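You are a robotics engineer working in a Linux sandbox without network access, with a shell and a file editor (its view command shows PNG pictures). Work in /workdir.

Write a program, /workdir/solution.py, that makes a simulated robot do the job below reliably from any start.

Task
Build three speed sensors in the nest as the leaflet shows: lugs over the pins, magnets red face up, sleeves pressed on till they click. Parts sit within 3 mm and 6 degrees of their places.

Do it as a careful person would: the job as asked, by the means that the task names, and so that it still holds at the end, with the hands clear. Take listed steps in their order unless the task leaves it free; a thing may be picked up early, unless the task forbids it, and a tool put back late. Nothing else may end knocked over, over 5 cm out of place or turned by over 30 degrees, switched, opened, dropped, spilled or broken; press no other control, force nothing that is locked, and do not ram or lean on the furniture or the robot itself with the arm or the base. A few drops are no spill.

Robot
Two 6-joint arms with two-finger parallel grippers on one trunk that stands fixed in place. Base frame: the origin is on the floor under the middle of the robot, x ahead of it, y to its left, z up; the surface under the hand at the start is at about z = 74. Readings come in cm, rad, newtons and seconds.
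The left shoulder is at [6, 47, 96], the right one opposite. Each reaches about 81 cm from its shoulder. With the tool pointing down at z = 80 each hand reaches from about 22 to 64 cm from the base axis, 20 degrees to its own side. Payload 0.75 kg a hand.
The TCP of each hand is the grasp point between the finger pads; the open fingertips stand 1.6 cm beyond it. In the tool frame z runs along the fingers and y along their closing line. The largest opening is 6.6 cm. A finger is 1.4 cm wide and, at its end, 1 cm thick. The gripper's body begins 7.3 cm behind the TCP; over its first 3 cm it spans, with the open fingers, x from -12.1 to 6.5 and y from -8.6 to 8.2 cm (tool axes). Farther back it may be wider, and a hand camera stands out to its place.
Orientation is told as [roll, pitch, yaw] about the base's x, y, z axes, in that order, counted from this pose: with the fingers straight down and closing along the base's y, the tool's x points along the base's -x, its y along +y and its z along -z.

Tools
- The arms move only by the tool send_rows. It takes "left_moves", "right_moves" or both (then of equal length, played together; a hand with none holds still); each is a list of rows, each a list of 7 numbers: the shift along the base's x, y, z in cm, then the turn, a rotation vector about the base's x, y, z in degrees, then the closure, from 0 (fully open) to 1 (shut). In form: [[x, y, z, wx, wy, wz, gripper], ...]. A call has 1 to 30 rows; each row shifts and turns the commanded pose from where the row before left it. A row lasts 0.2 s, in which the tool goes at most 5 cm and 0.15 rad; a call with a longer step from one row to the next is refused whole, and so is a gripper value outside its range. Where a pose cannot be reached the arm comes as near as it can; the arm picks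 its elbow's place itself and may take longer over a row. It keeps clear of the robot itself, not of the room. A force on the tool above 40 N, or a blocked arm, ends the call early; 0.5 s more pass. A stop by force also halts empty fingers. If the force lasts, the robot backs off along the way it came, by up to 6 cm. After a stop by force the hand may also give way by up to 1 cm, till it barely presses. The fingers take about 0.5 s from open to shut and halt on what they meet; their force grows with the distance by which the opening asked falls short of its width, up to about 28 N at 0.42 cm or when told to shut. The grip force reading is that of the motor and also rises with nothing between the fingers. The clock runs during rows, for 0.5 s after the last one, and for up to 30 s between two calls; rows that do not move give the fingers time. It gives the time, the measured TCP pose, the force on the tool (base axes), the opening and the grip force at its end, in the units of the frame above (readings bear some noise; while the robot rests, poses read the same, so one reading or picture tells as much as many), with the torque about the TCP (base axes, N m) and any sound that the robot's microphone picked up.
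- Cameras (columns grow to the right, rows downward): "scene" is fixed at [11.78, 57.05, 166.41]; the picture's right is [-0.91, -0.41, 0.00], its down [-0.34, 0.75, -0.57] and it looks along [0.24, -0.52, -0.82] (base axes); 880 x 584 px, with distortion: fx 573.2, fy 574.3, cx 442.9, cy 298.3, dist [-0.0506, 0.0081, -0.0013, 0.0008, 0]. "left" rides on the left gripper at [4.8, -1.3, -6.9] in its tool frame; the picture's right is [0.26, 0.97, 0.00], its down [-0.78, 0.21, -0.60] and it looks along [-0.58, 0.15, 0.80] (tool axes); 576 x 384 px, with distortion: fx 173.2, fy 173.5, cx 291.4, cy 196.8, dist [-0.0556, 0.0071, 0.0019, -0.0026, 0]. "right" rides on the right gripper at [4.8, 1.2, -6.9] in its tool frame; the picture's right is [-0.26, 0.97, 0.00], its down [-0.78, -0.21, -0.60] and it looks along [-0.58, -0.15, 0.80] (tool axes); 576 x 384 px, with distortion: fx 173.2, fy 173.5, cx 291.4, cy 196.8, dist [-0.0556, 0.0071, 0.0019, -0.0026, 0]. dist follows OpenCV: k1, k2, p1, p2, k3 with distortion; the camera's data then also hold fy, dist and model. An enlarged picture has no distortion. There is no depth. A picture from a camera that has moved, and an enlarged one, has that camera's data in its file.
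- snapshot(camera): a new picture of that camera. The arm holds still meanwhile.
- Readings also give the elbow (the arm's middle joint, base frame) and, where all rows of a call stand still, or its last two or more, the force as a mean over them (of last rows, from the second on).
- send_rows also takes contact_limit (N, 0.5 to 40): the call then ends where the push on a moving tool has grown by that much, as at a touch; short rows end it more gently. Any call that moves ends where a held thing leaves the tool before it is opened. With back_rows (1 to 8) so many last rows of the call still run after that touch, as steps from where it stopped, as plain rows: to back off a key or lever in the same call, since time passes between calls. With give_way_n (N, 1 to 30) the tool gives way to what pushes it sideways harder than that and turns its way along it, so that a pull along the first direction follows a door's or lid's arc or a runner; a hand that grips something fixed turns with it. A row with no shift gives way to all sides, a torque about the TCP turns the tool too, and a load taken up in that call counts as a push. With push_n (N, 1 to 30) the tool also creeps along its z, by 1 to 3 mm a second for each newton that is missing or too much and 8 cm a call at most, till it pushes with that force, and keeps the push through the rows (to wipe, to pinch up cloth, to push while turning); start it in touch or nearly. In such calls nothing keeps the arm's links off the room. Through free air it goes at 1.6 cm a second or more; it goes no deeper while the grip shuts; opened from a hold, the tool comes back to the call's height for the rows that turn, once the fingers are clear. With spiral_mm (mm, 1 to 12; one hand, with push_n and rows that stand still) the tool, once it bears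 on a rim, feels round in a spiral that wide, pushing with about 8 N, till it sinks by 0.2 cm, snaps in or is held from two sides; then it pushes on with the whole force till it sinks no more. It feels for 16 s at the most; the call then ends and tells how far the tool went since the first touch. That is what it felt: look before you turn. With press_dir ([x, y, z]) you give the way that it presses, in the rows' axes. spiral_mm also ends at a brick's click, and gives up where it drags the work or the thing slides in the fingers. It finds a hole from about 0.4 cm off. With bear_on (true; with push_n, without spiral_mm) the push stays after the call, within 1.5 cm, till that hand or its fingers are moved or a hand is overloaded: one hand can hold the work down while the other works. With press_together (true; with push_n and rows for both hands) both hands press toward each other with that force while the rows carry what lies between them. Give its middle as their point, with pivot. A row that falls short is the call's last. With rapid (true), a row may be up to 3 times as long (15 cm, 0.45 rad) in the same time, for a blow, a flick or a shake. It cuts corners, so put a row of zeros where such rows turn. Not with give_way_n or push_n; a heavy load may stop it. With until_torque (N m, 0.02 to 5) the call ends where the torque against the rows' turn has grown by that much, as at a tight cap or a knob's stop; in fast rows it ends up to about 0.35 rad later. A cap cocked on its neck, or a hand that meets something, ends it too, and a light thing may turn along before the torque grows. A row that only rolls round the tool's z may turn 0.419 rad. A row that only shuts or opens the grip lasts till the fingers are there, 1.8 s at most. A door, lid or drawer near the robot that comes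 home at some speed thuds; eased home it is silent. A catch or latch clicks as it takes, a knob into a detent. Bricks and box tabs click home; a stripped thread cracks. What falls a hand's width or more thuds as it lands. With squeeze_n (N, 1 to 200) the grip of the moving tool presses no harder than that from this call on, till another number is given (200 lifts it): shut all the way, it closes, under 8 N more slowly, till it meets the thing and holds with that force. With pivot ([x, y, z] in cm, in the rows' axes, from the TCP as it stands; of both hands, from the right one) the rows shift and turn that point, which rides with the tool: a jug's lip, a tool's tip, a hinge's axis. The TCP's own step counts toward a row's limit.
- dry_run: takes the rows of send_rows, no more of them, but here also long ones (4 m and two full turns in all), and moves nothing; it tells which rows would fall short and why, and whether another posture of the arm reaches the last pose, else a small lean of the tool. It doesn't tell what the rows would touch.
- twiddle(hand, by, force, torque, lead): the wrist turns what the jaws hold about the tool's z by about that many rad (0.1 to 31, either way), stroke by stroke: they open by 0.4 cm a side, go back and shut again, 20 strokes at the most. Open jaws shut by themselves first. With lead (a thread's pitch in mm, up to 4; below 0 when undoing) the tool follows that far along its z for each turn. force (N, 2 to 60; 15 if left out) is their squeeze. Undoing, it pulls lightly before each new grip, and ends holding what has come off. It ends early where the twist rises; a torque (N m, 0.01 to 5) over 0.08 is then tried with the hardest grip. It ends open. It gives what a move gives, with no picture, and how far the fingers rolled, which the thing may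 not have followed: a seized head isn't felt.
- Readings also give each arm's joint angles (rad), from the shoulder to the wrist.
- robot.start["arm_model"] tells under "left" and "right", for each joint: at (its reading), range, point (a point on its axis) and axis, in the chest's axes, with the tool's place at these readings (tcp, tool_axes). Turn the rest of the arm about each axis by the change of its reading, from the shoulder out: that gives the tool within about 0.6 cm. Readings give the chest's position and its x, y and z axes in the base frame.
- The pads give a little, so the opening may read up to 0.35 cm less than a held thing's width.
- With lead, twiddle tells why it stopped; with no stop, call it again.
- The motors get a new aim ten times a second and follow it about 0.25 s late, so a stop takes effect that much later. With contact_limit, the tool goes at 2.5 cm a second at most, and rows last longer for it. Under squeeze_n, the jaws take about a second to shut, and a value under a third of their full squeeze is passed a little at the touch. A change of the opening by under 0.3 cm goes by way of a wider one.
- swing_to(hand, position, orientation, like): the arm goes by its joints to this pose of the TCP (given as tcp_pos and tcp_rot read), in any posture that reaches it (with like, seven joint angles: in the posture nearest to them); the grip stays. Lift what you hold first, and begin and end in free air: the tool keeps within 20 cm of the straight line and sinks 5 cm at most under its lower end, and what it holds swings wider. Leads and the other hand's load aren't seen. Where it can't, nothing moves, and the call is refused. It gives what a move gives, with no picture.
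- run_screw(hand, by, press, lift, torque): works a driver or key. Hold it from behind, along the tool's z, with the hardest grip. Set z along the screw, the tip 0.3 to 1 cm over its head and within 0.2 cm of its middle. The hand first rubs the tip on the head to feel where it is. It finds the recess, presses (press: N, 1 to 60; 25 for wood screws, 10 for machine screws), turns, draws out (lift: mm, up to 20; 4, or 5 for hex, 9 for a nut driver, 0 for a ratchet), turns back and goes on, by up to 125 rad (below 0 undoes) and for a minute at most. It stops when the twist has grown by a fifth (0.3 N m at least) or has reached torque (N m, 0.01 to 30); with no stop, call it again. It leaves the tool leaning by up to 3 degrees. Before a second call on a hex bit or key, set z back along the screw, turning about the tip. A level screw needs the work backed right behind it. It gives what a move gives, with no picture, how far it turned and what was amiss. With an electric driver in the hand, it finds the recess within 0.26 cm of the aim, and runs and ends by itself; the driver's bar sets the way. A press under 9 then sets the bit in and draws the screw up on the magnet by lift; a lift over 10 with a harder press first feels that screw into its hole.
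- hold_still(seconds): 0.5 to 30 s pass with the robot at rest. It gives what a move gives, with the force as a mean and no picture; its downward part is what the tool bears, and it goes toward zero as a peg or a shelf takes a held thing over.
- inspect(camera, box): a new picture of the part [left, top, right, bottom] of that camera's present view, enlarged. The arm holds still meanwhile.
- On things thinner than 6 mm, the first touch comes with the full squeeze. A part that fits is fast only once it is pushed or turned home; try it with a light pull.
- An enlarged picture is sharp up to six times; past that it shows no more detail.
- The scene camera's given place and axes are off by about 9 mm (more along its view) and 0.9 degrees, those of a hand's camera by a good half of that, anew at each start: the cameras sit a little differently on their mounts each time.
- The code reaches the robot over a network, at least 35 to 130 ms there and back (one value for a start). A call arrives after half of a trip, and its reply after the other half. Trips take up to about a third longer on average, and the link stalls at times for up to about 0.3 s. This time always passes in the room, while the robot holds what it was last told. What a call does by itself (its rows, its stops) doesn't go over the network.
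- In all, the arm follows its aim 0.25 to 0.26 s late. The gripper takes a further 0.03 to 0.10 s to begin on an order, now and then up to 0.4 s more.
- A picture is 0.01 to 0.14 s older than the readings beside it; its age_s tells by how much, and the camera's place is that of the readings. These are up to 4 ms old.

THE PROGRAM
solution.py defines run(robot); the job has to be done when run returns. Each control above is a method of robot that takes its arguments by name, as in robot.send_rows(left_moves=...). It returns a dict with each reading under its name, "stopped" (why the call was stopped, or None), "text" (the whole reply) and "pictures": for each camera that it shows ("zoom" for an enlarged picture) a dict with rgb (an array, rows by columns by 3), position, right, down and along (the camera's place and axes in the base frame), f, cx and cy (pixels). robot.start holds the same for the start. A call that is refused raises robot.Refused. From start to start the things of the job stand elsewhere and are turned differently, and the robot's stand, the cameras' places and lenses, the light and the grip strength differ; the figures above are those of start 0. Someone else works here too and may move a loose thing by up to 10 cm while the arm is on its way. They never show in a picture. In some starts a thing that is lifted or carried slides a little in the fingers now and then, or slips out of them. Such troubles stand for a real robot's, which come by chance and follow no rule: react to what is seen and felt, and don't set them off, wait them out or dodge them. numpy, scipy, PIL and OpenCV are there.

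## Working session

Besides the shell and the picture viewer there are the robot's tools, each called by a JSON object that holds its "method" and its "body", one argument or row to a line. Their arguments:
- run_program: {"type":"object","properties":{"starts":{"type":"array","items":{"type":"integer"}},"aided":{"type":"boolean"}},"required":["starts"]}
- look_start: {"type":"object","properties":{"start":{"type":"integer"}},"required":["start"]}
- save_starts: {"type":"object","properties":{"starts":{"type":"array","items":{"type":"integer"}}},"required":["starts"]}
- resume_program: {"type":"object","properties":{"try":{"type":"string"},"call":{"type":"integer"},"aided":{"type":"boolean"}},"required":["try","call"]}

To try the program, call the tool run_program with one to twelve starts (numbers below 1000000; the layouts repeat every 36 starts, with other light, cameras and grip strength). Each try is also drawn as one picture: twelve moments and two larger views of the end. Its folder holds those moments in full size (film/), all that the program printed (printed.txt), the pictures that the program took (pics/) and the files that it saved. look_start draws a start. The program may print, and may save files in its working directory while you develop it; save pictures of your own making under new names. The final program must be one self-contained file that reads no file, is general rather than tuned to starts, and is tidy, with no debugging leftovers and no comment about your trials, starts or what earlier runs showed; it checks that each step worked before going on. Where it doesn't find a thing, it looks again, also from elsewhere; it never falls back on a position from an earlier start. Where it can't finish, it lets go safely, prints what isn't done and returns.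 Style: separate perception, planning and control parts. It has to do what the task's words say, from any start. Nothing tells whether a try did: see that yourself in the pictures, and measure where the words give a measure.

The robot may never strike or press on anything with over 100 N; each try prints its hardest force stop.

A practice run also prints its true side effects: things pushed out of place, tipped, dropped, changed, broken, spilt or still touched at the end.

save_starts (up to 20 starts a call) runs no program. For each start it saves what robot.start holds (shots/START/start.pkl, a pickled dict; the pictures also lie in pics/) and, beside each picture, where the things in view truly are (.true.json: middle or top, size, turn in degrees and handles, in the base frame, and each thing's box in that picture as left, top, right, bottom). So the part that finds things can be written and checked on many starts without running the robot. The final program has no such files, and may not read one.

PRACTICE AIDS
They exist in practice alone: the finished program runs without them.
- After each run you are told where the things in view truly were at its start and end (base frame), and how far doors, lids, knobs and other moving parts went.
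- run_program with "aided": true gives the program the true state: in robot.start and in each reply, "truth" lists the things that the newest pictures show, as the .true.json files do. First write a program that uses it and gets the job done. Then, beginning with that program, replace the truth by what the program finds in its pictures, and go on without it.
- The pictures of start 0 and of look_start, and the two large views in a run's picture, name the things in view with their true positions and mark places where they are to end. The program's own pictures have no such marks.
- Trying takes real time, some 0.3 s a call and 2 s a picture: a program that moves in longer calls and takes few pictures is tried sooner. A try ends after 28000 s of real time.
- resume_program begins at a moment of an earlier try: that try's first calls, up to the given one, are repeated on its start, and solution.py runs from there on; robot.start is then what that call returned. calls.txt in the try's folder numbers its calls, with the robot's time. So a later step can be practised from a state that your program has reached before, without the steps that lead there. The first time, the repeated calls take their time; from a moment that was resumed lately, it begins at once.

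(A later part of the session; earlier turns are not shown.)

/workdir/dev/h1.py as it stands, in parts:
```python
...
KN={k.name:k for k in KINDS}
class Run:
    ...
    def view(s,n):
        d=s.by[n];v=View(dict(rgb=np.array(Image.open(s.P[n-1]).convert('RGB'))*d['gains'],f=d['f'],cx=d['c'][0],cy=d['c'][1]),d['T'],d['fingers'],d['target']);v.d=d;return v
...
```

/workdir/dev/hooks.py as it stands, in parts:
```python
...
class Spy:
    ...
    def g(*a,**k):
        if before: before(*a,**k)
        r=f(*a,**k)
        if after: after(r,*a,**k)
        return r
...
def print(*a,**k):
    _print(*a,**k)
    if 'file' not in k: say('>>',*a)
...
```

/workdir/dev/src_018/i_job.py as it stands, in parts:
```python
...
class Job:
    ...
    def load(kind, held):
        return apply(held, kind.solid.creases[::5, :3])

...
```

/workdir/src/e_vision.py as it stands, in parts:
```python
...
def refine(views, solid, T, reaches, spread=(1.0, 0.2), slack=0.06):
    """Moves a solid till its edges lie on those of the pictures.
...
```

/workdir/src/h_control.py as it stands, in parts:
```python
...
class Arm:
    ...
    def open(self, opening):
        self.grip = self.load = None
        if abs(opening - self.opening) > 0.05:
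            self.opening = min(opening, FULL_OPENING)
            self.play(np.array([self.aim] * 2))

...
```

```bash
cd /workdir && cat src/d_models.py; cat dev/hooks.py
```

```text
# ======================================================================================
# MODELS: the parts, the fixtures and the hand
# ======================================================================================

TABLE = 74.0
NEST_TOP = TABLE + 2.5
POCKETS = (-7.5, 0.0, 7.5)      # along the nest's y
FULL_OPENING = 6.6


def head_solid():
    """Origin under the flange, pole along z, lug along -x."""
    lug = (-2.345, 0)
    creases = [teardrop(1.495, 0.79, 2.345, z) for z in (0, 0.9)]
    creases += [arc(r, z, 14, lug) for r in (0.328, 0.475) for z in (0, 0.9)]
    creases += [arc(0.941, 0.9, 24), arc(0.941, 2.16, 24), arc(0.297, 2.31, 10), arc(0.197, 5.0, 8)]
    creases += [rectangle(0.646, 0.845, 0.15, z, 0.25) for z in (-1.5, 0)]
    creases += [line([x, y, -1.5], [x, y, 0], 8) for x in (-0.606, 0.606) for y in (-0.805, 0.805)]
    bodies = [tube(1.495 - 0.705 * k, 0, 0.9, centre=(-2.345 * k, 0)) for k in np.linspace(0, 1, 5)]
    bodies += [tube(0.941, 0, 2.16), tube(0.79, 0, 2.31), tube(0.297, 0, 4.9), block(0.646, 0.845, -1.5, 0, 0.15)]
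    walls = [(1.495, 0, 0.9, 0), (0.79, 0, 0.9, -2.345), (0.941, 0.9, 2.16, 0), (0.297, 2.31, 4.8, 0)]
    marks = {"dark": [arc(1.25, 0, 8), arc(1.25, 0.9, 8), arc(1.495, 0.45, 6, (0, 0), -1.8, 1.8),
                      arc(0.941, 1.6, 8), arc(0.6, 2.31, 4), rectangle(0.646, 0.845, 0.3, -0.8, 1)],
             "brass": [arc(0.4, z, 6, lug) for z in (0, 0.9)]}
    return Solid(creases, bodies, walls, marks)


def ring_solid():
    creases = [arc(r, z, 40) for r in (0.985, 1.278) for z in (0, 0.8)] + [arc(1.356, z, 48) for z in (0.1, 0.7)]
    return Solid(creases, [tube(1.356, 0.1, 0.7, 0.985), tube(1.278, 0, 0.8, 0.985)], [(1.356, 0.1, 0.7, 0)],
                 {"green": [arc(1.12, z, 12) for z in (0, 0.8)]})


def magnet_solid():
    """The red face is on top."""
    creases = [arc(0.333, z, 20) for z in (0, 0.705, 0.8)] + [arc(0.85, z, 40) for z in (0.033, 0.705)]
    creases += [arc(0.817, z, 40) for z in (0, 0.8)]
    return Solid(creases, [tube(0.85, 0.033, 0.767, 0.333), tube(0.817, 0, 0.8, 0.333)], [(0.85, 0.033, 0.767, 0)],
                 {"red": [arc(0.6, 0.8, 12)], "dark": [arc(0.85, 0.35, 8), arc(0.6, 0, 12)]})


def coil_solid():
    creases = [arc(0.335, z, 20) for z in (0, 0.16, 1.44, 1.6)] + [arc(0.785, z, 40) for z in (0.16, 1.44)]
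    creases += [arc(0.85, z, 40) for z in (0.04, 0.16, 1.44, 1.56)]
    bodies = [tube(0.85, 0.04, 0.16, 0.335), tube(0.85, 1.44, 1.56, 0.335), tube(0.785, 0, 1.6, 0.335)]
    marks = {"copper": [arc(0.785, z, 10) for z in (0.5, 1.1)], "pale": [arc(0.6, z, 8) for z in (0, 1.6)]}
    return Solid(creases, bodies, [(0.785, 0.16, 1.44, 0)], marks)


def sleeve_solid():
    """Origin in the open end."""
    creases = [arc(1.232, z, 48) for z in (0, 0.54, 3.41)] + [arc(1.103, 3.56, 48), arc(0.99, 0, 40)]
    return Solid(creases, [tube(1.232, 0, 3.41, 0.99), tube(1.103, 3.36, 3.56)], [(1.232, 0, 3.41, 0)])


def nest_solid():
    """Origin in the mouth of the middle pocket; the pins lie along -x."""
    middle, tabs = (-0.8, 0), [(-0.8, -12.9), (-0.8, 12.9)]
    creases = [rectangle(5.0, 11.25, 0.6, 0, 0.45, middle), rectangle(5.48, 11.7, 0.8, -1.55, 0.9, middle)]
    for y in POCKETS:
        creases += [rectangle(0.84, 1.04, 0.3, 0, 0.2, (0, y)), rectangle(0.69, 0.89, 0.2, -0.18, 0.25, (0, y)),
                    arc(0.2, 0.76, 8, (-2.3, y))]
    creases += [arc(0.42, 0.07, 10, (x - 0.8, y)) for x in (-4, 4) for y in (-10.2, 10.2)]
    creases += [rectangle(1.2, 1.0, 0.1, -2.2, 0.7, tab) for tab in tabs]
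    bodies = [block(5, 11.25, -2.5, 0, 0.6, middle), block(5.48, 11.7, -2.5, -1.55, 0.8, middle)]
    bodies += [block(1.2, 1.0, -2.5, -2.1, 0, tab) for tab in tabs] + [tube(0.55, -2.5, -1.7, 0, tab) for tab in tabs]
    bodies += [tube(0.2, 0, 0.76, 0, (-2.3, y)) for y in POCKETS]
    pocket_floors = [[x, y + d, -0.1] for y in POCKETS for x in (-0.2, 0.2) for d in (-0.3, 0.3)]
    return Solid(creases, bodies, marks={"dark": [pocket_floors]}, skin=0.22)


def board_solid(depth, studs, rail=False):
    """A kit board with rows of three studs (x, radius), and maybe a rail with pockets."""
    rows = (-5.5, 0, 5.5)
    creases = [rectangle(depth / 2, 9, 0.8, 0.8, 0.5)]
    creases += [arc(r, 1.2, int(6 + 10 * r), (x, y)) for x, r in studs for y in rows]
    bodies = [block(depth / 2, 9, 0, 0.8, 0.8)] + [tube(r, 0, 1.2, 0, (x, y)) for x, r in studs for y in rows]
    if rail:
        creases += [rectangle(2.5, 8.5, 0.5, 2.5, 0.5, (4, 0))]
        creases += [rectangle(0.75, 0.95, 0.2, 2.5, 0.4, (4.5, y)) for y in rows]
        bodies += [block(2.5, 8.5, 0, 2.5, 0.5, (4, 0))]
    return Solid(creases, bodies, marks={"pale": [[[x, y, 0.8] for x in (-7, -2) for y in (-8, -3, 3, 8)]]}, skin=0.1)


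def leaflet_solid():
    """Origin in the middle of its foot; it leans back along x."""
    top = np.array([14.0, 0, 26.3])
    creases = [line(-21 * EY + end, 21 * EY + end, 40) for end in (0 * top, top)]
    creases += [line(y * EY, y * EY + top, 24) for y in (-21, 21)]
    steps = np.linspace(0, 1, 21)[1:]
    bodies = [block(0.6, 21, 0, k * top[2], 0, (k * top[0] - 0.6, 0)) for k in steps]
    bodies += [block(3, 21, 0, 0.5, 0, (16.4, 0))]
    marks = {"pale": [line(-20.2 * EY + k * top, 20.2 * EY + k * top, 28) for k in (0.03, 0.15, 0.35)],
             "blue": [line([x, -23, 0], [x, 23, 0], 30) for x in (-0.8, -2.5)]
             + [line([0, y, 0], [8, y, 0], 8) for y in (-24, -22, 22, 24)]}
    return Solid(creases, bodies, marks=marks, skin=1.0)


@dataclass(eq=False)
class Kind:
    """A kind of part. Heights are along its axis, or along the head's for `seat` and `mouth`."""
    name: str
    solid: Solid
    seat: float         # where its origin ends
    mouth: float        # where its origin is when it first meets what guides it
    holds: tuple        # where it can be gripped: (height, diameter, cost)
    face: tuple         # where it can be pressed: (height, opening of the fingers)
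    round: bool = True
    reversible: bool = False


HEAD = Kind("head", head_solid(), 0.0, 1.5, ((1.6, 1.88, 0.0), (3.5, 0.6, 2.0), (4.2, 0.6, 2.5)), (0.9, 2.3), round=False)
RING = Kind("ring", ring_solid(), 0.9, 2.31, ((0.4, 2.71, 0.0),), (0.8, 2.15), reversible=True)
MAGNET = Kind("magnet", magnet_solid(), 2.31, 5.0, ((0.4, 1.7, 0.0),), (0.8, 1.0))
COIL = Kind("coil", coil_solid(), 3.11, 5.0, ((0.8, 1.64, 0.0),), (1.6, 1.0), reversible=True)
SLEEVE = Kind("sleeve", sleeve_solid(), 1.7, 4.71, ((1.7, 2.46, 0.0), (2.6, 2.46, 0.2)), (3.56, 0.3))
KINDS = (HEAD, RING, MAGNET, COIL, SLEEVE)      # in the leaflet's order
NEST, LEAFLET = nest_solid(), leaflet_solid()
BOARDS = (board_solid(16, [(-4.5, 0.22)], rail=True), board_solid(18, [(-6, 0.85), (0, 0.22), (6, 0.85)]))

FINGERTIP = np.array([0.32, 0, 1.56])       # midway between the tips' edges, in the tool's frame


def finger_section(opening, depth):
    """The span in x and in y of the finger on the +y side, `depth` behind its tip."""
    inner = opening / 2 + 0.099 * depth
    return (-0.18 - 0.359 * depth, 0.82 + 0.194 * depth), (inner, inner + 0.17 + 0.348 * depth)


def finger_corners(opening, depth):
    xs, ys = finger_section(opening, depth)
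    return np.array([[x, y, FINGERTIP[2] - depth] for x in xs for y in ys])


def fingers_solid(opening):
    """The edges of both fingers that the hand's own camera sees."""
    tip, back = finger_corners(opening, 0), finger_corners(opening, 4)
    window = [[x, opening / 2 + 0.099 * depth, FINGERTIP[2] - depth]
              for x, depth in ((0.2, 1.8), (0.592, 3.8), (-0.524, 3.8))]
    edges = np.vstack([line(tip[0], tip[2], 14), line(tip[2], back[2], 14), line(tip[0], back[0], 20),
                       line(tip[3], back[3], 20), line(window[0], window[1], 8), line(window[0], window[2], 8)])
    return Solid([edges, edges * [1, -1, 1, 1, -1, 1]], [tube(0.1, 0.5, 0.6)], skin=1.0)


def hand_hulls(opening, load, mount, margin):
    """The fingers and a load of points, a little enlarged, as convex hulls in the frame of a camera at `mount`."""
    finger, hulls = np.vstack([finger_corners(opening, 0), finger_corners(opening, 8.5)]), []
    for points in (finger, finger * [1, -1, 1], *([] if load is None else [load])):
        planes = ConvexHull(apply(inv(mount), points)).equations
        hulls.append(np.unique(np.c_[planes[:, :3], margin - planes[:, 3]].round(4), axis=0))
    return hulls


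def pad_points(opening):
    """Points on the gripping face of either finger."""
    x, depth = grid(np.linspace(-0.2, 0.85, 4), np.linspace(0, 1.2, 5))
    pad = np.c_[x, opening / 2 + 0.099 * depth, FINGERTIP[2] - depth]
    return np.array([pad, pad * [1, -1, 1]])


def box_points(xs, ys, z, step):
    """Points round the rim of a level rectangle."""
    x, y = grid(*(np.linspace(a, b, int(np.ceil((b - a) / step)) + 1) for a, b in (xs, ys)))
    rim = np.isin(x, xs) | np.isin(y, ys)
    return np.c_[x, y, np.full(len(x), z)][rim]


@functools.lru_cache(maxsize=64)
def hand_points(opening):
    """Points on the fingertips, on the rest of the fingers and on the hand's body."""
    def fingers(depths, step):
        one = np.vstack([box_points(*finger_section(opening, d), FINGERTIP[2] - d, step) for d in depths])
        return np.vstack([one, one * [1, -1, 1]])

    blocks = [((-3.5, 3.5), (-8.6, 8.6), (-7.3, -10.5)), ((-1, 1), (-6, 6), (-7.3,)),
              ((3.5, 6.5), (-2.5, 2.5), (-6.0, -9.0)), ((-12.1, -5.5), (-2.5, 2.5), (-8.5, -13.5)),
              ((-4, 4), (-4, 4), (-14, -19, -24))]
    body = np.vstack([box_points(xs, ys, z, 1.8 if z > -9 else 3.5) for xs, ys, zs in blocks for z in zs])
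    return fingers((0, 0.45, 0.9), 0.55), fingers((1.6, 2.6, 3.8, 5.2, 6.8), 1.4), body


# ---------------- development hooks ----------------
import pickle,sys,time,traceback,os
np.set_printoptions(precision=2,suppress=True,linewidth=200)
class Dev:
    calls=0;clock=0;pics=0;views=[];fits=[];steps=[];log=None;truth=None;job=None
def say(*a):
    print(f'[{Dev.calls} {Dev.clock:.0f}s]',*a,file=Dev.log,flush=True)
class Spy:
    def __init__(s,robot): s.r=robot;s.start=robot.start;s.Refused=robot.Refused
    def __getattr__(s,name):
        def call(**kw):
            r=getattr(s.r,name)(**kw);Dev.calls+=1;Dev.clock=r.get('clock',Dev.clock);Dev.pics+=len(r['pictures'])
            if r.get('truth'): Dev.truth=r['truth']
            if name!='inspect':
                Dev.steps.append((Dev.calls,kw,{k:v for k,v in r.items() if k not in('pictures','text','truth')}))
                extra=[l for l in r['text'].split('\n') if any(w in l.lower() for w in('sound','click','thud','hear','short'))]
                if r['stopped'] or extra: say('   !!',r['stopped'],extra)
            return r
        return call
def short(T,solid=None):
    p=T[:3,3] if solid is None else apply(T,solid.middle)
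    return f'{p} tilt {angle(T[:3,2],UP)/DEG:.1f} yaw {heading(T[:3,0])/DEG:.0f}'
def hook(owner,name,after=None,before=None):
    f=owner[name] if isinstance(owner,dict) else getattr(owner,name)
    def g(*a,**k):
        if before: before(*a,**k)
        r=f(*a,**k)
        if after: after(r,*a,**k)
        return r
    if isinstance(owner,dict): owner[name]=g
    else: setattr(owner,name,g)
def _view(v,arm,point,half,**k):
    v.n=Dev.pics;Dev.views.append(dict(n=v.n,call=Dev.calls,side=arm.side,T=v.T,f=v.f,c=v.centre,fingers=v.fingers,target=point,gains=arm.gains,mount=arm.mount,width=arm.width,by=sys._getframe(2).f_code.co_name))
def _name(solid): return next((k.name for k in KINDS if k.solid.creases is solid.creases),'nest' if solid is NEST else 'other')
def _fit(tag,views,solid,fit,T0=None):
    Dev.fits.append(dict(tag=tag,views=[v.n for v in views],solid=_name(solid),bodies=solid.bodies,T=fit.T,T0=T0,edges=fit.edges,colour=fit.colour,count=fit.count,call=Dev.calls))
    d='' if T0 is None else f'moved {apply(fit.T,solid.middle)-apply(T0,solid.middle)} {difference(fit.T,T0)[3:]/DEG}'
    say(f'  #{len(Dev.fits)-1} {tag} {_name(solid)} e{fit.edges:.2f} c{fit.colour:.2f} n{fit.count}',short(fit.T,solid) if T0 is None else d)
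G=globals()
hook(Arm,'view',_view)
hook(G,'identify',lambda r,views,place,*a:_fit('identify',views,r[1].solid,r[0]) if r[1] else say('  identify nothing',place))
hook(G,'track',lambda r,views,thing,*a:_fit(sys._getframe(2).f_code.co_name,views,thing.solid,r,thing.T))
hook(G,'fit_held',lambda r,view,kind,tool,held,o:_fit('held',[view],kind.solid,r or Fit(tool@held),tool@held))
hook(G,'fit_mount',lambda r,p,o,m:say('mount',None if r is None else difference(r,m)*[1,1,1,57,57,57]))
hook(G,'fit_nest',lambda r,v,g,rad:r is None and say('nest missed',v.n))
hook(G,'fit_leaflet',lambda r,v:say('leaflet',None if r is None else short(r)))
hook(Mosaic,'boards',lambda r,*a:say('boards',[short(b.T) for b in r]))
hook(Scout,'calibrate',lambda r,s:say('nest',short(s.bench.nest.T),[(a.calibration.offsets*1e3).round() for a in s.arms]))
hook(Journey,'best_stop',lambda r,j,arm,held,o:say('  stop',r and (short(r[0]),bool(r[1]))))
def _rt(a,v): o=direction(a.q[0]);return (10*np.array([v@o,v@np.cross(UP,o)])).round(1)
def _lower(r,a,g,point=FINGERTIP,clear=0,patience=1):
    say(f'  {"lowered" if clear else "lined"}: left {r:.2f} rt {_rt(a,a.offset(g,point))} turn {(difference(a.tool,g)[3:]/DEG).round(1)} Fz {a.reply[a.side+"_wrist_force"][2]}',*Dev.trace);Dev.trace=[]
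hook(Arm,'lower',_lower)
Dev.trace=[]
hook(Arm,'sink',None,lambda a,d,m,p:Dev.trace.append(_rt(a,m) if m.any() else f'z{apply(a.tool,p)[2]:.2f}'))
hook(Arm,'close',lambda r,a:say('  closed',a.width,a.reply[a.side+'_finger_force']))
hook(Arm,'bear',lambda r,a,F,*x,**k:F>0 and say('  bear',round(F),apply(a.tool,FINGERTIP),a.reply[a.side+'_wrist_force']))
hook(G,'fit_top',lambda r,v,head,stack:_fit('top',[v],stack[-1].solid,r,head@pose(None,stack[-1].seat*UP)))
hook(Scout,'gauge',lambda r,s,i:say('  gauge',i,r and round(r[1],2)))
def _grasp(r,j,terrain,T,near=None):
    if sys._getframe(2).f_code.co_name=='pick':
        W=T@r.tool;say(f'  grasp {r.arm.side} cost {r.cost:.1f} d {r.diameter} lean {np.arcsin(-W[2,0])/DEG:.0f} az {heading(W[:3,1])/DEG-90:.0f} q {inverse(r.arm.shoulder,W)}')
hook(Journey,'best_grasp',_grasp)
hook(Job,'move',None,lambda j,part,index,jo:say('MOVE',part.kind.name,short(part.T,part.solid),'to',index,'stops',len(jo.stops)))
def _state(job):
    kind=job.bench.next_kind()
    if job.unchecked or not kind: return
    robots=[a.robot for a in job.arms]
    for a in job.arms: a.robot=None
    pickle.dump(dict(arms=[{k:(v.__dict__ if k=='calibration' else v) for k,v in a.__dict__.items()} for a in job.arms],active=job.scout.active and job.scout.active.side,
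        nest=job.bench.nest.T,leaflet=job.bench.leaflet and job.bench.leaflet.T,boards=[(BOARDS.index(b.solid),b.T) for b in job.bench.boards],loose=[(KINDS.index(t.kind),t.T) for t in job.bench.loose],
        built=[[KINDS.index(k) for k in b] for b in job.bench.built],table=job.bench.table,last=job.last_seen,snapped=job.snapped),open(f'state{Dev.calls}.pkl','wb'))
    for a,r in zip(job.arms,robots): a.robot=r
    say('STATE',kind.name)
hook(Job,'advance',None,_state)
def _setback(*a,**k):
    Dev.bad+=1
    if Dev.bad>Dev.limit: raise GiveUp('dev limit')
Dev.bad=0;Dev.limit=8
hook(Job,'attempt',lambda r,j,step,*a:r or step.__name__=='park' or _setback())
def restore(job,path):
    S=pickle.load(open(path,'rb'));b=job.bench
    for a,d in zip(job.arms,S['arms']):
        a.calibration.__dict__.update(d['calibration']);a.__dict__.update({k:v for k,v in d.items() if k not in('robot','calibration')})
        if a.side==S['active']: job.scout.active=a
    b.nest=Thing(NEST,S['nest']);b.leaflet=None if S['leaflet'] is None else Thing(LEAFLET,S['leaflet']);b.boards=[Thing(BOARDS[i],T) for i,T in S['boards']]
    b.loose=[Thing(KINDS[i].solid,T,KINDS[i]) for i,T in S['loose']];b.built=[[KINDS[i] for i in k] for k in S['built']];b.table=S['table'];job.last_seen=S['last'];job.snapped=S.get('snapped',set())
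_print=print
def print(*a,**k):
    _print(*a,**k)
    if 'file' not in k: say('>>',*a)
_run=run
def run(robot):
    Dev.log=open('log.txt','w');t0=time.process_time()
    if RESUME:
        Dev.calls=RESUME[1];Job.prepare=lambda j:restore(j,f'/workdir/runs/{RESUME[0]}/state{RESUME[1]}.pkl')
        if 'left' not in robot.start['pictures']:
            st=pickle.load(open('/workdir/shots/0/start.pkl','rb'));robot.start.update({k:v for k,v in st.items() if k not in robot.start or k=='pictures'})
    try: _run(Spy(robot))
    except Exception: say(traceback.format_exc());_print(traceback.format_exc()[-600:])
    say('END cpu',round(time.process_time()-t0));pickle.dump((Dev.views,Dev.fits,Dev.steps),open('log.pkl','wb'))
```

```bash
cd /workdir && ls runs | tail -12; cat lg; cat dev/ed.py; d=$(ls -d runs/027*11* ); echo $d; grep -n "!!" $d/log.txt | head -20
```

```text
026_start15
026_start2
026_start3
026_start4
026_start7
026_start9
027_start10
027_start11
027_start38
027_start39
027_start51
027_start8
#!/bin/bash
# lg run from to : compact log by call numbers
awk -v a=$2 -v b=$3 '{n=substr($1,2)+0; if(n>=a&&n<=b)print}' runs/$1/log.txt | grep -v "${4:-recheck\|STATE}" | sed 's/  */ /g;s/\[ /[/g;s/ \]/]/g;s/^\[\([0-9]*\) [0-9]*s\]/\1/' | cut -c1-${5:-200}
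def sub(p,*pairs):
    p='/workdir/'+p;s=open(p).read()
    for a,b in pairs:
        assert s.count(a)==1,(p,a,s.count(a));s=s.replace(a,b)
    open(p,'w').write(s)
def span(p,a,b,new):
    p='/workdir/'+p;s=open(p).read();assert s.count(a)==1,(a,s.count(a));i=s.index(a);j=s.index(b,i) if b else len(s);open(p,'w').write(s[:i]+new+s[j:])
runs/027_start11
99:[349 786s]    !! stopped in row 2 (right hand): the force on the tool passed its limit at 47 N (the readings are from after the stop); the commanded pose is now the measured one []
104:[364 817s]    !! stopped in row 2 (right hand): the force on the tool passed its limit at 46 N (the readings are from after the stop); the commanded pose is now the measured one []
110:[384 849s]    !! stopped in row 2 (right hand): the force on the tool passed its limit at 51 N (the readings are from after the stop); the commanded pose is now the measured one []
116:[402 886s]    !! stopped in row 2 (right hand): the force on the tool passed its limit at 50 N (the readings are from after the stop); the commanded pose is now the measured one []
121:[415 911s]    !! stopped in row 2 (right hand): the force on the tool passed its limit at 53 N (the readings are from after the stop); the commanded pose is now the measured one []
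125:[428 937s]    !! stopped in row 2 (right hand): the force on the tool passed its limit at 47 N (the readings are from after the stop); the commanded pose is now the measured one []
130:[441 962s]    !! stopped in row 2 (right hand): the force on the tool passed its limit at 53 N (the readings are from after the stop); the commanded pose is now the measured one []
134:[453 985s]    !! stopped in row 2 (right hand): the force on the tool passed its limit at 48 N (the readings are from after the stop); the commanded pose is now the measured one []
139:[472 1016s]    !! stopped in row 2 (right hand): the force on the tool passed its limit at 47 N (the readings are from after the stop); the commanded pose is now the measured one []
```

```bash
cd /workdir && cat src/a_geom.py | sed -n 1,105p; cat dev/st.py dev/q2.py dev/q4.py
```

```text
import copy
import functools
import itertools
from dataclasses import dataclass

import cv2
import numpy as np
from scipy.optimize import least_squares
from scipy.spatial import ConvexHull
from scipy.spatial.transform import Rotation

# ======================================================================================
# GEOMETRY: poses are 4 x 4 matrices, lengths cm, angles rad
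# ======================================================================================

EX, EY, UP = np.eye(3)
DEG = np.pi / 180


def unit(v):
    v = np.asarray(v, float)
    return v / (np.linalg.norm(v, axis=-1, keepdims=True) + 1e-12)


def norm(v):
    return float(np.linalg.norm(v))


def rot(vector):
    return cv2.Rodrigues(np.asarray(vector, float))[0]


def rotvec(R):
    return Rotation.from_matrix(R).as_rotvec()


def pose(R=None, p=(0, 0, 0)):
    """One pose, or an array of poses from arrays of axes and places."""
    R, p = np.eye(3) if R is None else np.asarray(R), np.asarray(p, float)
    T = np.zeros(np.broadcast_shapes(R.shape[:-2], p.shape[:-1]) + (4, 4))
    T[..., :3, :3], T[..., :3, 3], T[..., 3, 3] = R, p, 1
    return T


def inv(T):
    return pose(T[:3, :3].T, -T[:3, :3].T @ T[:3, 3])


def apply(T, points):
    origin = T[..., :3, 3]
    return np.asarray(points, float) @ np.swapaxes(T[..., :3, :3], -1, -2) \
        + (origin if T.ndim == 2 else origin[..., None, :])


def shifted(T, shift):
    return pose(T[..., :3, :3], T[..., :3, 3] + shift)


def turned(T, vector, about):
    R = rot(vector)
    return pose(R @ T[:3, :3], about + R @ (T[:3, 3] - about))


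def between(a, b):
    """Rotation vector of the shortest turn that takes direction a to direction b."""
    axis = np.cross(unit(a), unit(b))
    if norm(axis) < 1e-9:
        axis = np.cross(a, EX if abs(unit(a)[0]) < 0.9 else EY) * 1e-9
    return axis / norm(axis) * np.arctan2(norm(axis), unit(a) @ unit(b))


def angle(a, b):
    return float(np.arccos(np.clip(unit(a) @ unit(b), -1, 1)))


def heading(v):
    return float(np.arctan2(v[1], v[0]))


def direction(azimuth):
    return np.array([np.cos(azimuth), np.sin(azimuth), 0.0])


def difference(A, B):
    """Shift and turn (six numbers, outer axes) that take pose B to pose A."""
    turn = rotvec(A[..., :3, :3] @ np.swapaxes(B[..., :3, :3], -1, -2))
    return np.concatenate([A[..., :3, 3] - B[..., :3, 3], turn], -1)


def nudged(T, step):
    return pose(rot(step[3:]) @ T[:3, :3], T[:3, 3] + step[:3])


def levelled(T, height):
    """A pose set upright at a given height."""
    return pose(spin(2, heading(T[:3, 0])), [*T[:2, 3], height])


def disc(radius):
    return cv2.getStructuringElement(cv2.MORPH_ELLIPSE, (2 * radius + 1,) * 2)


def grid(*axes):
    """Every combination of the values, as one flat array for each axis."""
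    return [a.ravel() for a in np.meshgrid(*axes, indexing="ij")]
exec(open('/workdir/dev/core.py').read())
class FakeArm:
    def __init__(s,d): s.load=None;s.__dict__.update(d);c=Calibration(s.shoulder);c.__dict__.update(d['calibration']);s.calibration=c
    tool=property(lambda s:s.calibration.tool(s.q))
def state(run,n):
    S=pickle.load(open(f'/workdir/runs/{run}/state{n}.pkl','rb'));job=Job.__new__(Job);job.arms=[FakeArm(d) for d in S['arms']];b=job.bench=Bench()
    b.nest=Thing(NEST,S['nest']);b.leaflet=None if S['leaflet'] is None else Thing(LEAFLET,S['leaflet']);b.boards=[Thing(BOARDS[i],T) for i,T in S['boards']]
    b.loose=[Thing(KINDS[i].solid,T,KINDS[i]) for i,T in S['loose']];b.built=[[KINDS[i] for i in k] for k in S['built']];b.table=S['table'];return job
exec(open('/workdir/dev/st.py').read())
def fixed(run,n):
    """state with the part that was dropped from the list put back"""
    job=state(run,n);b=job.bench;kind=b.next_kind()
    if kind in b.lacking():
        F=[f for f in pickle.load(open(f'/workdir/runs/{run}/log.pkl','rb'))[1] if f['tag']=='identify' and f['call']>n and f['solid']==kind.name]
        b.add(Thing(kind.solid,righted(kind,F[0]['T']),kind))
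    return job
exec(open('/workdir/dev/q2.py').read())
def show(job,part,index):
    b=job.bench;t=time.time();J=job.detour(part,index);T=part.T;ter=b.terrain(part);T=ter.settled(part)
    for step in range(4):
        g=J.best_grasp(ter,T)
        if not np.isfinite(g.cost): print('   no grasp');break
        W=T@g.tool;held=inv(g.tool);S,seat=J.best_stop(g.arm,held,g.diameter+GRIP_ROOM);V=S@g.tool
        print(f'   {g.arm.side} {g.cost:.1f} d{g.diameter} z{apply(g.tool,FINGERTIP)[2]:.1f} lean {np.arcsin(-W[2,0])/DEG:.0f} roll {np.arcsin(W[2,1])/DEG:.0f} q{inverse(g.arm.shoulder,W).round(1)} -> {S[:3,3].round(0)} tilt {angle(S[:3,2],UP)/DEG:.0f} lean {np.arcsin(-V[2,0])/DEG:.0f} roll {np.arcsin(V[2,1])/DEG:.0f} q{inverse(g.arm.shoulder,V).round(1)}',seat)
        if seat: break
        T=S
    print('   t',round(time.time()-t))
if __name__=='__main__':
  for run,n,i in (('022_start4',270,1),('022_start12',562,2),('022_start2',479,2),('022_start15',753,0)):
    job=fixed(run,n);b=job.bench;kind=b.next_kind();print(run)
    for part in b.parts(kind): show(job,part,i)
```

```bash
cd /workdir && ./lg 027_start11 215 366 "" 220 | head -70; python3 - <<'E'
import pickle,glob,collections,numpy as np
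C=collections.defaultdict(list)
for d in glob.glob('runs/02[67]*'):
    try: F=pickle.load(open(d+'/log.pkl','rb'))[1]
    except: continue
    for f in F:
        if f['tag']=='held': C[f['solid']].append(f['count'])
for k,v in C.items(): print(k,len(v),sorted(v)[:14],np.percentile(v,[25,50]))
E
```

```text
217 lined: left 0.06 rt [0.4 -0.4] turn [0.1 0. -0.2] Fz 4.2 [-1.5 1.3] [-0.1 0.7] [-0.4 -0.6] [-0.7 -0.7] [0.7 -0.1]
225 lowered: left 0.14 rt [0.2 -0.1] turn [0.2 -0.1 -0.1] Fz 13.9 [0.4 -0.4] [0.1 -0.3] z76.28 z75.60 z75.33 z75.00 z74.99 z74.98
231 #27 fit_station head e0.89 c1.00 n221 moved [0.05 -0. 0.02] [-0.11 -0.13 -0.05]
231 gauge 2 0.02
231 MOVE head [51.95 5.85 75.34] tilt 90.0 yaw 45 to 0 stops 289
231 grasp left cost 21.7 d 0.6 lean 22 az -45 q [-0.73 0.98 1.03 0.05 0.74 0.03]
233 #28 confirm head e0.84 c0.74 n225 moved [0.03 0.07 0.06] [0.19 -0.33 0.12]
233 grasp left cost 21.7 d 0.6 lean 23 az -44 q [-0.73 0.97 1.03 0.06 0.74 0.02]
237 #29 confirm head e0.87 c0.71 n440 moved [0. -0. -0.02] [-0.12 0.1 -0.08]
242 lined: left -0.02 rt [-0.5 0.] turn [-0. 0.3 0.2] Fz 4.2 [-0. -0.6] [0.4 0.6] [-0.4 0.6] [-0.3 0.2]
243 closed 0.47 31.6
245 #30 held head e0.89 c0.95 n167 moved [0.02 0.02 -0.06] [-0.24 0.29 -0.12]
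245 stop ('[33.21 20.25 75.69] tilt 106.7 yaw -23', False)
247 #31 held head e0.87 c0.86 n166 moved [0. 0.01 0.01] [-0.01 -0.04 0.09]
252 lined: left 0.05 rt [-0.1 0.5] turn [-0.1 -0.2 -0.] Fz 4.5 [-1.5 -1.3] [0.1 1.2] [-0.2 0.1] [-0.7 -0.1]
255 lowered: left 0.44 rt [0.8 -0.3] turn [-0.4 -0.3 -0.1] Fz 19.9 [-0.1 0.5] z74.21 z74.20
258 MOVE head [30.43 -9.96 74.97] tilt 107.0 yaw 90 to 0 stops 289
258 grasp right cost 21.4 d 0.6 lean 2 az -5 q [1.03 0.61 1.75 -0.01 0.72 1.12]
261 #32 confirm head e0.87 c0.54 n241 moved [-0.04 0.03 0.03] [0.07 0.23 0.02]
261 grasp right cost 21.4 d 0.6 lean 2 az -5 q [1.03 0.61 1.75 -0.01 0.72 1.12]
265 #34 confirm head e0.84 c0.65 n373 moved [-0.02 -0.01 0.02] [-0.14 -0.05 -0.06]
271 lined: left -0.07 rt [0.1 0.3] turn [-0.5 0. -0.1] Fz 5.0 [0.6 0.6] [0.3 -0.8] [-0.7 0.9] [-0.3 0.1] [0.1 0.1]
272 closed 0.44 31.8
274 #35 held head e0.56 c1.00 n25 moved [0.92 -0.12 -0.12] [-1.5 14.72 4.03]
274 stop None
274 stop None
276 #36 held head e0.58 c0.84 n24 moved [-0.46 0.11 0.96] [-3.58 -21.44 -2.81]
285 lined: left 0.23 rt [1.6 1.8] turn [1. -0.2 0.4] Fz 21.0 [-0.1 -0.9] [-0.7 0.1] [-0.6 0.] [-0.3 0.2] [0.8 1.] [1.7 1.2] [1.4 1.6] [1.4 1.8]
287 lowered: left 0.97 rt [1.7 1.8] turn [1.3 -0.3 0.3] Fz 32.4 [1.6 1.8] [1.6 1.8]
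290 MOVE head [32.02 18.93 74.99] tilt 106.5 yaw -23 to 0 stops 289
290 grasp left cost 20.5 d 1.88 lean -24 az -108 q [-1.01 0.64 1.75 0.41 1.03 0.61]
293 #37 confirm head e0.84 c0.62 n236 moved [0.03 -0.11 -0.] [0.29 -0.91 0.47]
293 grasp left cost 20.6 d 1.88 lean -24 az -108 q [-1.01 0.65 1.75 0.42 1.03 0.58]
297 #38 confirm head e0.85 c0.64 n460 moved [-0.01 -0. 0.01] [-0.01 0.16 -0.01]
303 lined: left -0.02 rt [0.5 0.3] turn [0. -0.2 -0.] Fz 4.2 [-0.3 0.3] [-0.8 0.2] [-1.2 -0.] [-0.1 0.3] [-0. 0.]
304 closed 1.72 23.0
306 #39 held head e0.90 c0.59 n205 moved [0.05 0.04 -0.03] [0.13 0.54 0.52]
306 stop ('[33.21 20.25 75.69] tilt 106.7 yaw -23', False)
308 #40 held head e0.90 c0.59 n205 moved [-0. -0. -0.] [0. 0.03 -0.02]
314 lined: left -0.01 rt [-0.4 0.] turn [0.2 0.2 0.2] Fz 4.8 [-0.8 0.7] [0.4 -0.3] [0.3 0.3] [0.3 -0.1] [-0.6 0.5]
316 lowered: left 0.41 rt [-0.1 0.7] turn [0.2 -0.2 0.] Fz 14.7 [-0.4 0.] z74.83
319 MOVE head [30.32 -9.72 75.58] tilt 107.0 yaw 90 to 0 stops 289
319 grasp right cost 21.5 d 0.6 lean 2 az -5 q [1.03 0.59 1.77 0. 0.7 1.11]
322 #41 confirm head e0.84 c0.62 n257 moved [-0.41 -0.14 -0.5] [-1.62 0.38 -0.13]
322 grasp right cost 21.4 d 0.6 lean 2 az -5 q [1.04 0.61 1.76 -0.01 0.72 1.13]
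326 #43 confirm head e0.85 c0.72 n391 moved [-0. -0. -0.04] [0. -0. -0.01]
332 lined: left 0.03 rt [-0. 0.2] turn [-0.3 0.1 -0.4] Fz 4.8 [-0.5 -2.1] [0.6 0.3] [-0.1 0.] [-0.4 0.1] [0. 0.1]
333 closed 0.46 32.7
335 #44 held head e0.74 c1.00 n35 moved [0.76 -0.03 0.42] [0.42 8.35 0.53]
335 stop None
335 stop None
337 #45 held head e0.76 c0.84 n33 moved [-0.09 -0.02 -0.18] [1.74 2.6 -0.41]
347 lined: left 0.21 rt [0.6 -0.2] turn [0.4 -0.4 0.] Fz 28.2 [0.2 1.7] [-1.2 -0.9] [0.3 -0.7] [0.2 -0.5] [0.2 -0.2] [0.5 -0.2] [0.5 -0.2] [0.5 -0.2] [0.5 -0.2]
349 !! stopped in row 2 (right hand): the force on the tool passed its limit at 47 N (the readings are from after the stop); the commanded pose is now the measured one []
349 >> Setback: the right arm was stopped: stopped in row 2 (right hand): the force on the tool passed its limit at 47 N (the readings are from after the stop); the commanded pose is now the measured one
350 stop None
352 #46 held head e0.71 c0.94 n34 moved [-0. 0. 0.] [0.05 0.02 0.05]
362 lined: left 0.21 rt [0.6 0.2] turn [0.7 -0.5 0.3] Fz 26.5 [0.6 -0.2] [0.6 -0.2] [0.1 -0.8] [-0.3 0.7] [-0.2 0.7] [-0.9 0.4] [0.2 -0.] [0.5 0.2] [0.6 0.2] [0.6 0.2] [0.6 0.2]
364 !! stopped in row 2 (right hand): the force on the tool passed its limit at 46 N (the readings are from after the stop); the commanded pose is now the measured one []
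364 >> Setback: the right arm was stopped: stopped in row 2 (right hand): the force on the tool passed its limit at 46 N (the readings are from after the stop); the commanded pose is now the measured one
365 stop None
head 154 [22, 22, 22, 24, 25, 27, 30, 31, 33, 34, 34, 35, 37, 115] [162. 176.]
ring 87 [162, 162, 163, 163, 164, 164, 164, 164, 164, 164, 164, 164, 164, 164] [165.5 174. ]
magnet 103 [105, 105, 108, 108, 109, 110, 110, 111, 112, 112, 112, 112, 112, 113] [117. 125.]
coil 59 [132, 132, 132, 133, 133, 133, 134, 134, 139, 139, 140, 143, 144, 144] [144. 152.]
sleeve 96 [148, 150, 150, 152, 155, 155, 161, 161, 162, 162, 164, 164, 165, 165] [167.75 173.  ]
```

```bash
cd /workdir && cat runs/02[4-7]*/log.txt | grep "lined" | awk '{for(i=1;i<=NF;i++){if($i=="left"&&!l){l=$(i+1)};if($i=="Fz")f=$(i+1)}; if(l<0.1)print int(f); l=0}' | sort -n | uniq -c | tr '\n' ';'; echo; cat runs/02[4-7]*/log.txt | grep "lowered" | awk '{for(i=1;i<=NF;i++){if($i=="Fz")f=$(i+1)}; print int(f/2)*2}' | sort -n | uniq -c | tr '\n' ';'
```

```text
      1 -5;      2 -3;      2 -1;      2 0;      5 1;     41 2;    208 3;    279 4;     78 5;      6 6;      1 7;      2 8;
     10 0;     14 2;     54 4;     74 6;     55 8;     27 10;      8 12;      5 14;      4 16;      1 18;      1 28;      1 32;
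```

```bash
cd /workdir && sed -n 95,241p src/e_vision.py; grep -h "confirm" runs/02[5-7]*/log.txt | awk '{e=substr($6,2);c=substr($7,2); if(e<0.62||c<0.4)print}' | cut -c1-120 | head -40
```

```text
    def colours(self, solid, T):
        """For each colour of the solid, how well its marks in sight match."""
        found = {}
        for name, marks in solid.marks.items():
            local = self.local(apply(T, marks[solid.shows(marks, apply(inv(T), self.eye))]))
            local = local[self.sees(local)]
            if len(local):
                found[name] = colour_shares(sample(self.image, self.pixels(local)[None])[0], self.bright)[name]
        return found


def behind_hulls(points, hulls):
    """Whether the way from the origin to each point crosses a convex hull (rows n, d: n.x <= d)."""
    hidden = np.zeros(points.shape[:-1], bool)
    for hull in hulls:
        rate = points @ hull[:, :3].T + 1e-9
        share = hull[:, 3] / rate
        hidden |= np.where(rate < 0, share, 0).max(-1) < np.where(rate > 0, share, 1).min(-1).clip(None, 1)
    return hidden


@dataclass
class Fit:
    """A pose of a solid, with the shares of its edges and of its colours that the pictures bear out."""
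    T: np.ndarray
    edges: float = 0.0
    colour: float = 0.0
    count: int = 0

    @property
    def merit(self):
        return self.edges * (0.25 + 0.75 * self.colour)


def refine(views, solid, T, reaches, spread=(1.0, 0.2), slack=0.06):
    """Moves a solid till its edges lie on those of the pictures.

    reaches: how far to look for edges, in pixels, round by round; spread: how far (cm, rad) the
    first pose may be off; slack: how far (cm) the pictures may disagree among themselves.
    """
    middle = pose(None, solid.middle)
    first, drifts = T @ middle, np.zeros((len(views), 2))
    slacks = [(slack if len(views) > 1 else 1e-4) * view.scale(first[:3, 3]) for view in views]
    stiffness = 1 / np.r_[np.repeat(spread, 6 // len(spread)), np.repeat(slacks, 2)] ** 2
    for reach in reaches:
        gaps, weights, rows = [np.zeros(0)], [np.zeros(0)], [np.zeros((0, len(stiffness)))]
        for i, view in enumerate(views):
            gap, weight, by_pose, by_drift = view.match(solid, T, drifts[i], reach)
            row = np.zeros((len(gap), len(stiffness)))
            row[:, :6], row[:, 6 + 2 * i:8 + 2 * i] = by_pose, by_drift
            gaps.append(gap), weights.append(weight), rows.append(row)
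        gap, weight, J = np.concatenate(gaps), np.concatenate(weights), np.vstack(rows)
        if len(gap) < 8:
            return Fit(T)
        back, left = np.r_[difference(first, T @ middle), -drifts.ravel()], gap
        for share in (0.6, 0.4, 0.3, 0.3):
            trust = weight / (1 + (left / max(share * reach, 0.7)) ** 2) ** 2
            step = np.linalg.solve(J.T * trust @ J + np.diag(stiffness), J.T @ (trust * gap) + stiffness * back)
            left = gap - J @ step
        T, drifts = nudged(T @ middle, step[:6]) @ inv(middle), drifts + step[6:].reshape(-1, 2)
    seen = [view.colours(solid, T) for view in views]
    groups = [np.concatenate([s[name] for s in seen if name in s]) for name in set().union(*seen)]
    colour = sum(g.sum() for g in groups) / sum(len(g) for g in groups) if groups else 1.0
    return Fit(T, float(np.mean((np.abs(left) < 1) & (weight > 0.15))), float(colour), len(gap))


class Sheet:
    """A picture laid flat on a plane: cell by cell the edges' directions and the colours.

    The cells cover `half` = (hx, hy) cm each way from the origin of `plane`, in its x and y.
    """
    FINE = 3

    def __init__(self, view, plane, half, cell):
        self.view, self.plane, self.cell = view, plane, cell
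        self.middle = np.ceil(np.asarray(half) / cell).astype(int)
        axes = [(np.arange((2 * n + 1) * self.FINE) - (n * self.FINE + 1)) * cell / self.FINE
                for n in self.middle]
        to_camera = (inv(view.T) @ plane).astype(np.float32)
        local = axes[0].astype(np.float32)[:, None, None] * to_camera[:3, 0] \
            + axes[1].astype(np.float32)[None, :, None] * to_camera[:3, 1] + to_camera[:3, 3]
        blur = 0.4 * view.scale(plane[:3, 3]) * cell / self.FINE
        image = cv2.GaussianBlur(view.image, (0, 0), blur) if blur > 0.6 else view.image
        flat = sample(image, view.pixels(local))
        self.points = apply(view.T, local[1::self.FINE, 1::self.FINE])
        valid = view.sees(local[1::self.FINE, 1::self.FINE]).astype(np.uint8)
        self.valid = cv2.erode(valid, np.ones((3, 3), np.uint8)).astype(np.float32)
        gx, gy = cv2.Sobel(flat, -1, 0, 1) / 8, cv2.Sobel(flat, -1, 1, 0) / 8
        xx, xy, yy = ((a * b).sum(-1) for a, b in ((gx, gx), (gx, gy), (gy, gy)))
        floor = ((flat.mean(-1) + 70) / 50) ** 2
        field = self.pooled(np.dstack([yy - xx, -2 * xy]) / (xx + yy + floor)[..., None])
        field = cv2.GaussianBlur(field * self.valid[..., None], (0, 0), 0.7)
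        self.field = field[..., 0] + 1j * field[..., 1]
        self.rgb = self.pooled(flat)
        self.colours = {name: share * self.valid for name, share in colour_shares(self.rgb, view.bright).items()}

    def pooled(self, image):
        return cv2.resize(image, None, fx=1 / self.FINE, fy=1 / self.FINE, interpolation=cv2.INTER_AREA)

    def cells(self, points):
        """Where points fall on the sheet, seen from the camera, in cells from its middle."""
        to_plane = inv(self.plane)
        eye, points = apply(to_plane, self.view.eye), apply(to_plane, points)
        depth = np.maximum((eye[2] - points[:, 2:]) / eye[2], 0.05)
        return (eye[:2] + (points[:, :2] - eye[:2]) / depth) / self.cell

    def slid(self, layer, cells, weights, reach):
        """The weighted sum of a layer over some cells, for every shift of up to `reach` cells."""
        cells = np.round(cells).astype(int)
        inside = (np.abs(cells) <= self.middle - reach).all(1)
        corners = cells[inside] + self.middle - reach
        windows = np.lib.stride_tricks.sliding_window_view(layer, (2 * reach + 1,) * 2)
        return np.tensordot(weights[inside].astype(layer.dtype), windows[corners[:, 0], corners[:, 1]], 1).real

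    def support(self, solid, T, reach, every):
        """How well the sheet bears out the solid at T, for every shift along the plane."""
        eye = apply(inv(T), self.view.eye)
        edges = solid.edges(eye, every)
        cells = self.cells(apply(T, edges[:, :3]))
        run = (self.cells(apply(T, edges[:, :3] + 0.01 * edges[:, 3:])) - cells) @ [1, 1j]
        total = self.slid(self.field, cells, np.exp(-2j * np.angle(run)) / max(len(edges), 20), reach)
        marks = {name: points[solid.shows(points, eye)] for name, points in solid.marks.items()}
        count = sum(len(points) for points in marks.values())
        for name, points in marks.items():
            weights = np.full(len(points), 0.3 / max(count, 1))
            total = total + self.slid(self.colours[name], self.cells(apply(T, points)), weights, reach)
        return total


def hunt(views, solid, poses, radius, cell, keep=4, spread=(1.0, 0.2), axes=np.eye(3), slack=0.06,
         worth=lambda fit: fit.merit):
    """The best fit of a solid near any of the poses, each slid by up to `radius` along the x and
    y of `axes`; `cell` is the coarseness of that search."""
    centre = np.mean([apply(T, solid.middle) for T in poses], 0)
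    reach = int(np.ceil(radius / cell))
    half = radius + 1.4 * solid.radius + 2 * cell
    sheets = [Sheet(view, pose(axes, centre), (half, half), cell) for view in views]
    found = []
    for T in poses:
        total = sum(sheet.support(solid, T, reach, 2) for sheet in sheets)
        best = np.array(np.unravel_index(total.argmax(), total.shape))
        found.append((total.max(), shifted(T, axes[:, :2] @ (best - reach) * cell)))
    found.sort(key=lambda item: -item[0])
    wide = 2.2 * cell * np.mean([view.scale(centre) for view in views])
    reaches = [max(wide * share, 2.5) for share in (1, 0.7, 0.45, 0.25)] + [2]
    fits = [refine(views, solid, T, reaches, spread, slack) for _, T in found[:keep]]
    return max(fits, key=worth)
[787 1297s]   #127 confirm magnet e0.21 c0.00 n149 moved [-0.17  0.9   0.04] [ 0.97 -0.01 -0.85]
[847 1399s]   #139 confirm sleeve e0.38 c1.00 n186 moved [ 0.72 -1.12  0.12] [ 0.38 -0.68 -0.57]
[881 1466s]   #147 confirm sleeve e0.20 c1.00 n141 moved [-0.74 -0.29  0.02] [-0.02  0.02 -4.11]
[927 1563s]   #156 confirm sleeve e0.29 c1.00 n121 moved [-0.66  0.44  0.01] [0.11 0.19 0.5 ]
[1009 1712s]   #170 confirm sleeve e0.22 c1.00 n131 moved [-0.53  0.78  0.01] [-0.03 -0.05  2.51]
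[1026 1751s]   #174 confirm sleeve e0.45 c1.00 n365 moved [0.   0.01 0.02] [-0.03 -0.05  0.06]
[336 708s]   #39 confirm head e0.38 c0.63 n248 moved [-0.54  0.23 -0.03] [-2.22 -3.27  1.3 ]
[350 700s]   #47 confirm head e0.32 c0.69 n227 moved [ 1.08  0.73 -0.  ] [-0.43  1.26  4.54]
[697 1456s]   #113 confirm head e0.38 c0.72 n259 moved [-0.54 -0.2   0.03] [ 1.7  -0.96  0.71]
[612 1187s]   #99 confirm magnet e0.39 c0.48 n344 moved [-0. -0.  0.] [-0.08 -0.1  -0.04]
[450 777s]   #71 confirm magnet e0.39 c0.48 n345 moved [-0.01  0.01  0.01] [-0.03 -0.15  0.05]
[597 1334s]   #109 confirm magnet e0.44 c0.48 n343 moved [ 0.03 -0.03 -0.02] [ 0.05 -0.42 -0.06]
[488 895s]   #78 confirm magnet e0.07 c0.00 n175 moved [-0.72 -1.03 -0.  ] [-0.38  0.4  -0.04]
```

```bash
cd /workdir && cat dev/h1.py | head -30; cat dev/core.py | head; cat dev/lint.py
```

```text
exec(open('/workdir/dev/core.py').read())
KN={k.name:k for k in KINDS}
class Run:
    def __init__(s,run):
        s.run=run;s.V,s.F,s.S=pickle.load(open(f'/workdir/runs/{run}/log.pkl','rb'));s.P=[p for p in sorted(glob.glob(f'/workdir/runs/{run}/pics/*_zoom.png'),key=lambda p:int(p.split('/')[-1].split('_')[0]))]
        s.by={v['n']:v for v in s.V}
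    def view(s,n):
        d=s.by[n];v=View(dict(rgb=np.array(Image.open(s.P[n-1]).convert('RGB'))*d['gains'],f=d['f'],cx=d['c'][0],cy=d['c'][1]),d['T'],d['fingers'],d['target']);v.d=d;return v
if __name__=='__main__':
    ims=[]
    for run in sys.argv[2:]:
        R=Run(run);seen=None
        for i,f in enumerate(R.F):
            if f['tag']=='held' and f['solid']==sys.argv[1] and (seen is None or f['call']>seen+12):
                seen=f['call'];v=R.view(f['views'][0]);ims.append(draw(v,KN[f['solid']].solid,f['T'],1,300,f"{run[9:]} #{i} e{f['edges']:.2f} {(difference(f['T'],f['T0'])[3:]/DEG).round()}"))
    sheet(ims[:15],5)
import pickle,json,glob,time,sys
from PIL import Image
for f in sorted(glob.glob('/workdir/src/*.py')): exec(compile(open(f).read(),f,'exec'))
np.set_printoptions(precision=3,suppress=True,linewidth=170)
def sheet(ims,cols,out='/tmp/m.png'):
    h=max(i.shape[0] for i in ims);w=max(i.shape[1] for i in ims)
    W=np.zeros((h*((len(ims)+cols-1)//cols),w*cols,3),np.uint8)
    for k,i in enumerate(ims): W[k//cols*h:k//cols*h+i.shape[0],k%cols*w:k%cols*w+i.shape[1]]=i
    Image.fromarray(W).save(out)
def draw(v,solid,T,k=1,crop=None,text=None,im=None,col=(255,255,0)):
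import ast,sys,builtins
src=open(sys.argv[1] if len(sys.argv)>1 else '/workdir/solution.py').read();t=ast.parse(src)
defined=set(dir(builtins));used=[]
for n in ast.walk(t):
    if isinstance(n,(ast.FunctionDef,ast.ClassDef)): defined.add(n.name)
    elif isinstance(n,ast.arg): defined.add(n.arg)
    elif isinstance(n,ast.alias): defined.add((n.asname or n.name).split('.')[0])
    elif isinstance(n,ast.ExceptHandler) and n.name: defined.add(n.name)
    elif isinstance(n,ast.Name):
        (defined.add(n.id) if not isinstance(n.ctx,ast.Load) else used.append(n))
print('undefined',{(n.id,n.lineno) for n in used if n.id not in defined})
names={n.id for n in used}|{n.attr for n in ast.walk(t) if isinstance(n,ast.Attribute) and isinstance(n.ctx,ast.Load)}
print('unused',[n.name for n in ast.walk(t) if isinstance(n,(ast.FunctionDef,ast.ClassDef)) and n.name not in names and n.name[:2]!='__'])
print('long',[i+1 for i,l in enumerate(src.split('\n')) if len(l)>120][:40])
```

```bash
cd /workdir && export OMP_NUM_THREADS=1 && cat > dev/u1.py <<'E'
src=open('/workdir/dev/h1.py').read().split("if __name__")[0];exec(src)
import os
out=[]
for d in sorted(glob.glob('runs/02[67]*')):
    run=d.split('/')[1]
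    if not os.path.exists(d+'/log.pkl'): continue
    R=Run(run)
    for i,f in enumerate(R.F):
        if f['tag']=='confirm' and len(f['views'])==2:
            v=R.view(f['views'][1]);g=refine([v],KN[f['solid']].solid,f['T'],[3,2],(0.1,0.01))
            out.append((round(g.merit,2),round(g.edges,2),g.count,round(f['edges'],2),run,i,f['solid']))
out.sort()
for o in out[:16]: print(o)
print(len(out),min(o[2] for o in out))
E
python3 dev/u1.py
```

```text
(0.0, 0.0, 168, 0.39, '027_start38', 99, 'magnet')
(0.0, 0.0, 169, 0.39, '027_start39', 71, 'magnet')
(0.0, 0.01, 169, 0.44, '027_start51', 109, 'magnet')
(0.09, 0.09, 184, 0.45, '026_start3', 174, 'sleeve')
(0.31, 0.34, 168, 0.71, '026_start7', 114, 'magnet')
(0.37, 0.39, 150, 0.8, '026_start15', 120, 'magnet')
(0.38, 0.4, 163, 0.72, '026_start3', 83, 'magnet')
(0.47, 0.49, 164, 0.63, '026_start2', 141, 'magnet')
(0.48, 0.77, 141, 0.84, '026_start15', 124, 'magnet')
(0.5, 0.51, 170, 0.66, '026_start4', 86, 'magnet')
(0.5, 0.52, 164, 0.67, '026_start4', 94, 'magnet')
(0.5, 0.63, 213, 0.65, '026_start9', 209, 'coil')
(0.5, 0.65, 211, 0.68, '026_start4', 101, 'coil')
(0.51, 0.64, 211, 0.73, '027_start10', 110, 'coil')
(0.51, 0.66, 212, 0.71, '027_start10', 99, 'coil')
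(0.53, 0.55, 167, 0.63, '026_start7', 18, 'magnet')
199 132
```

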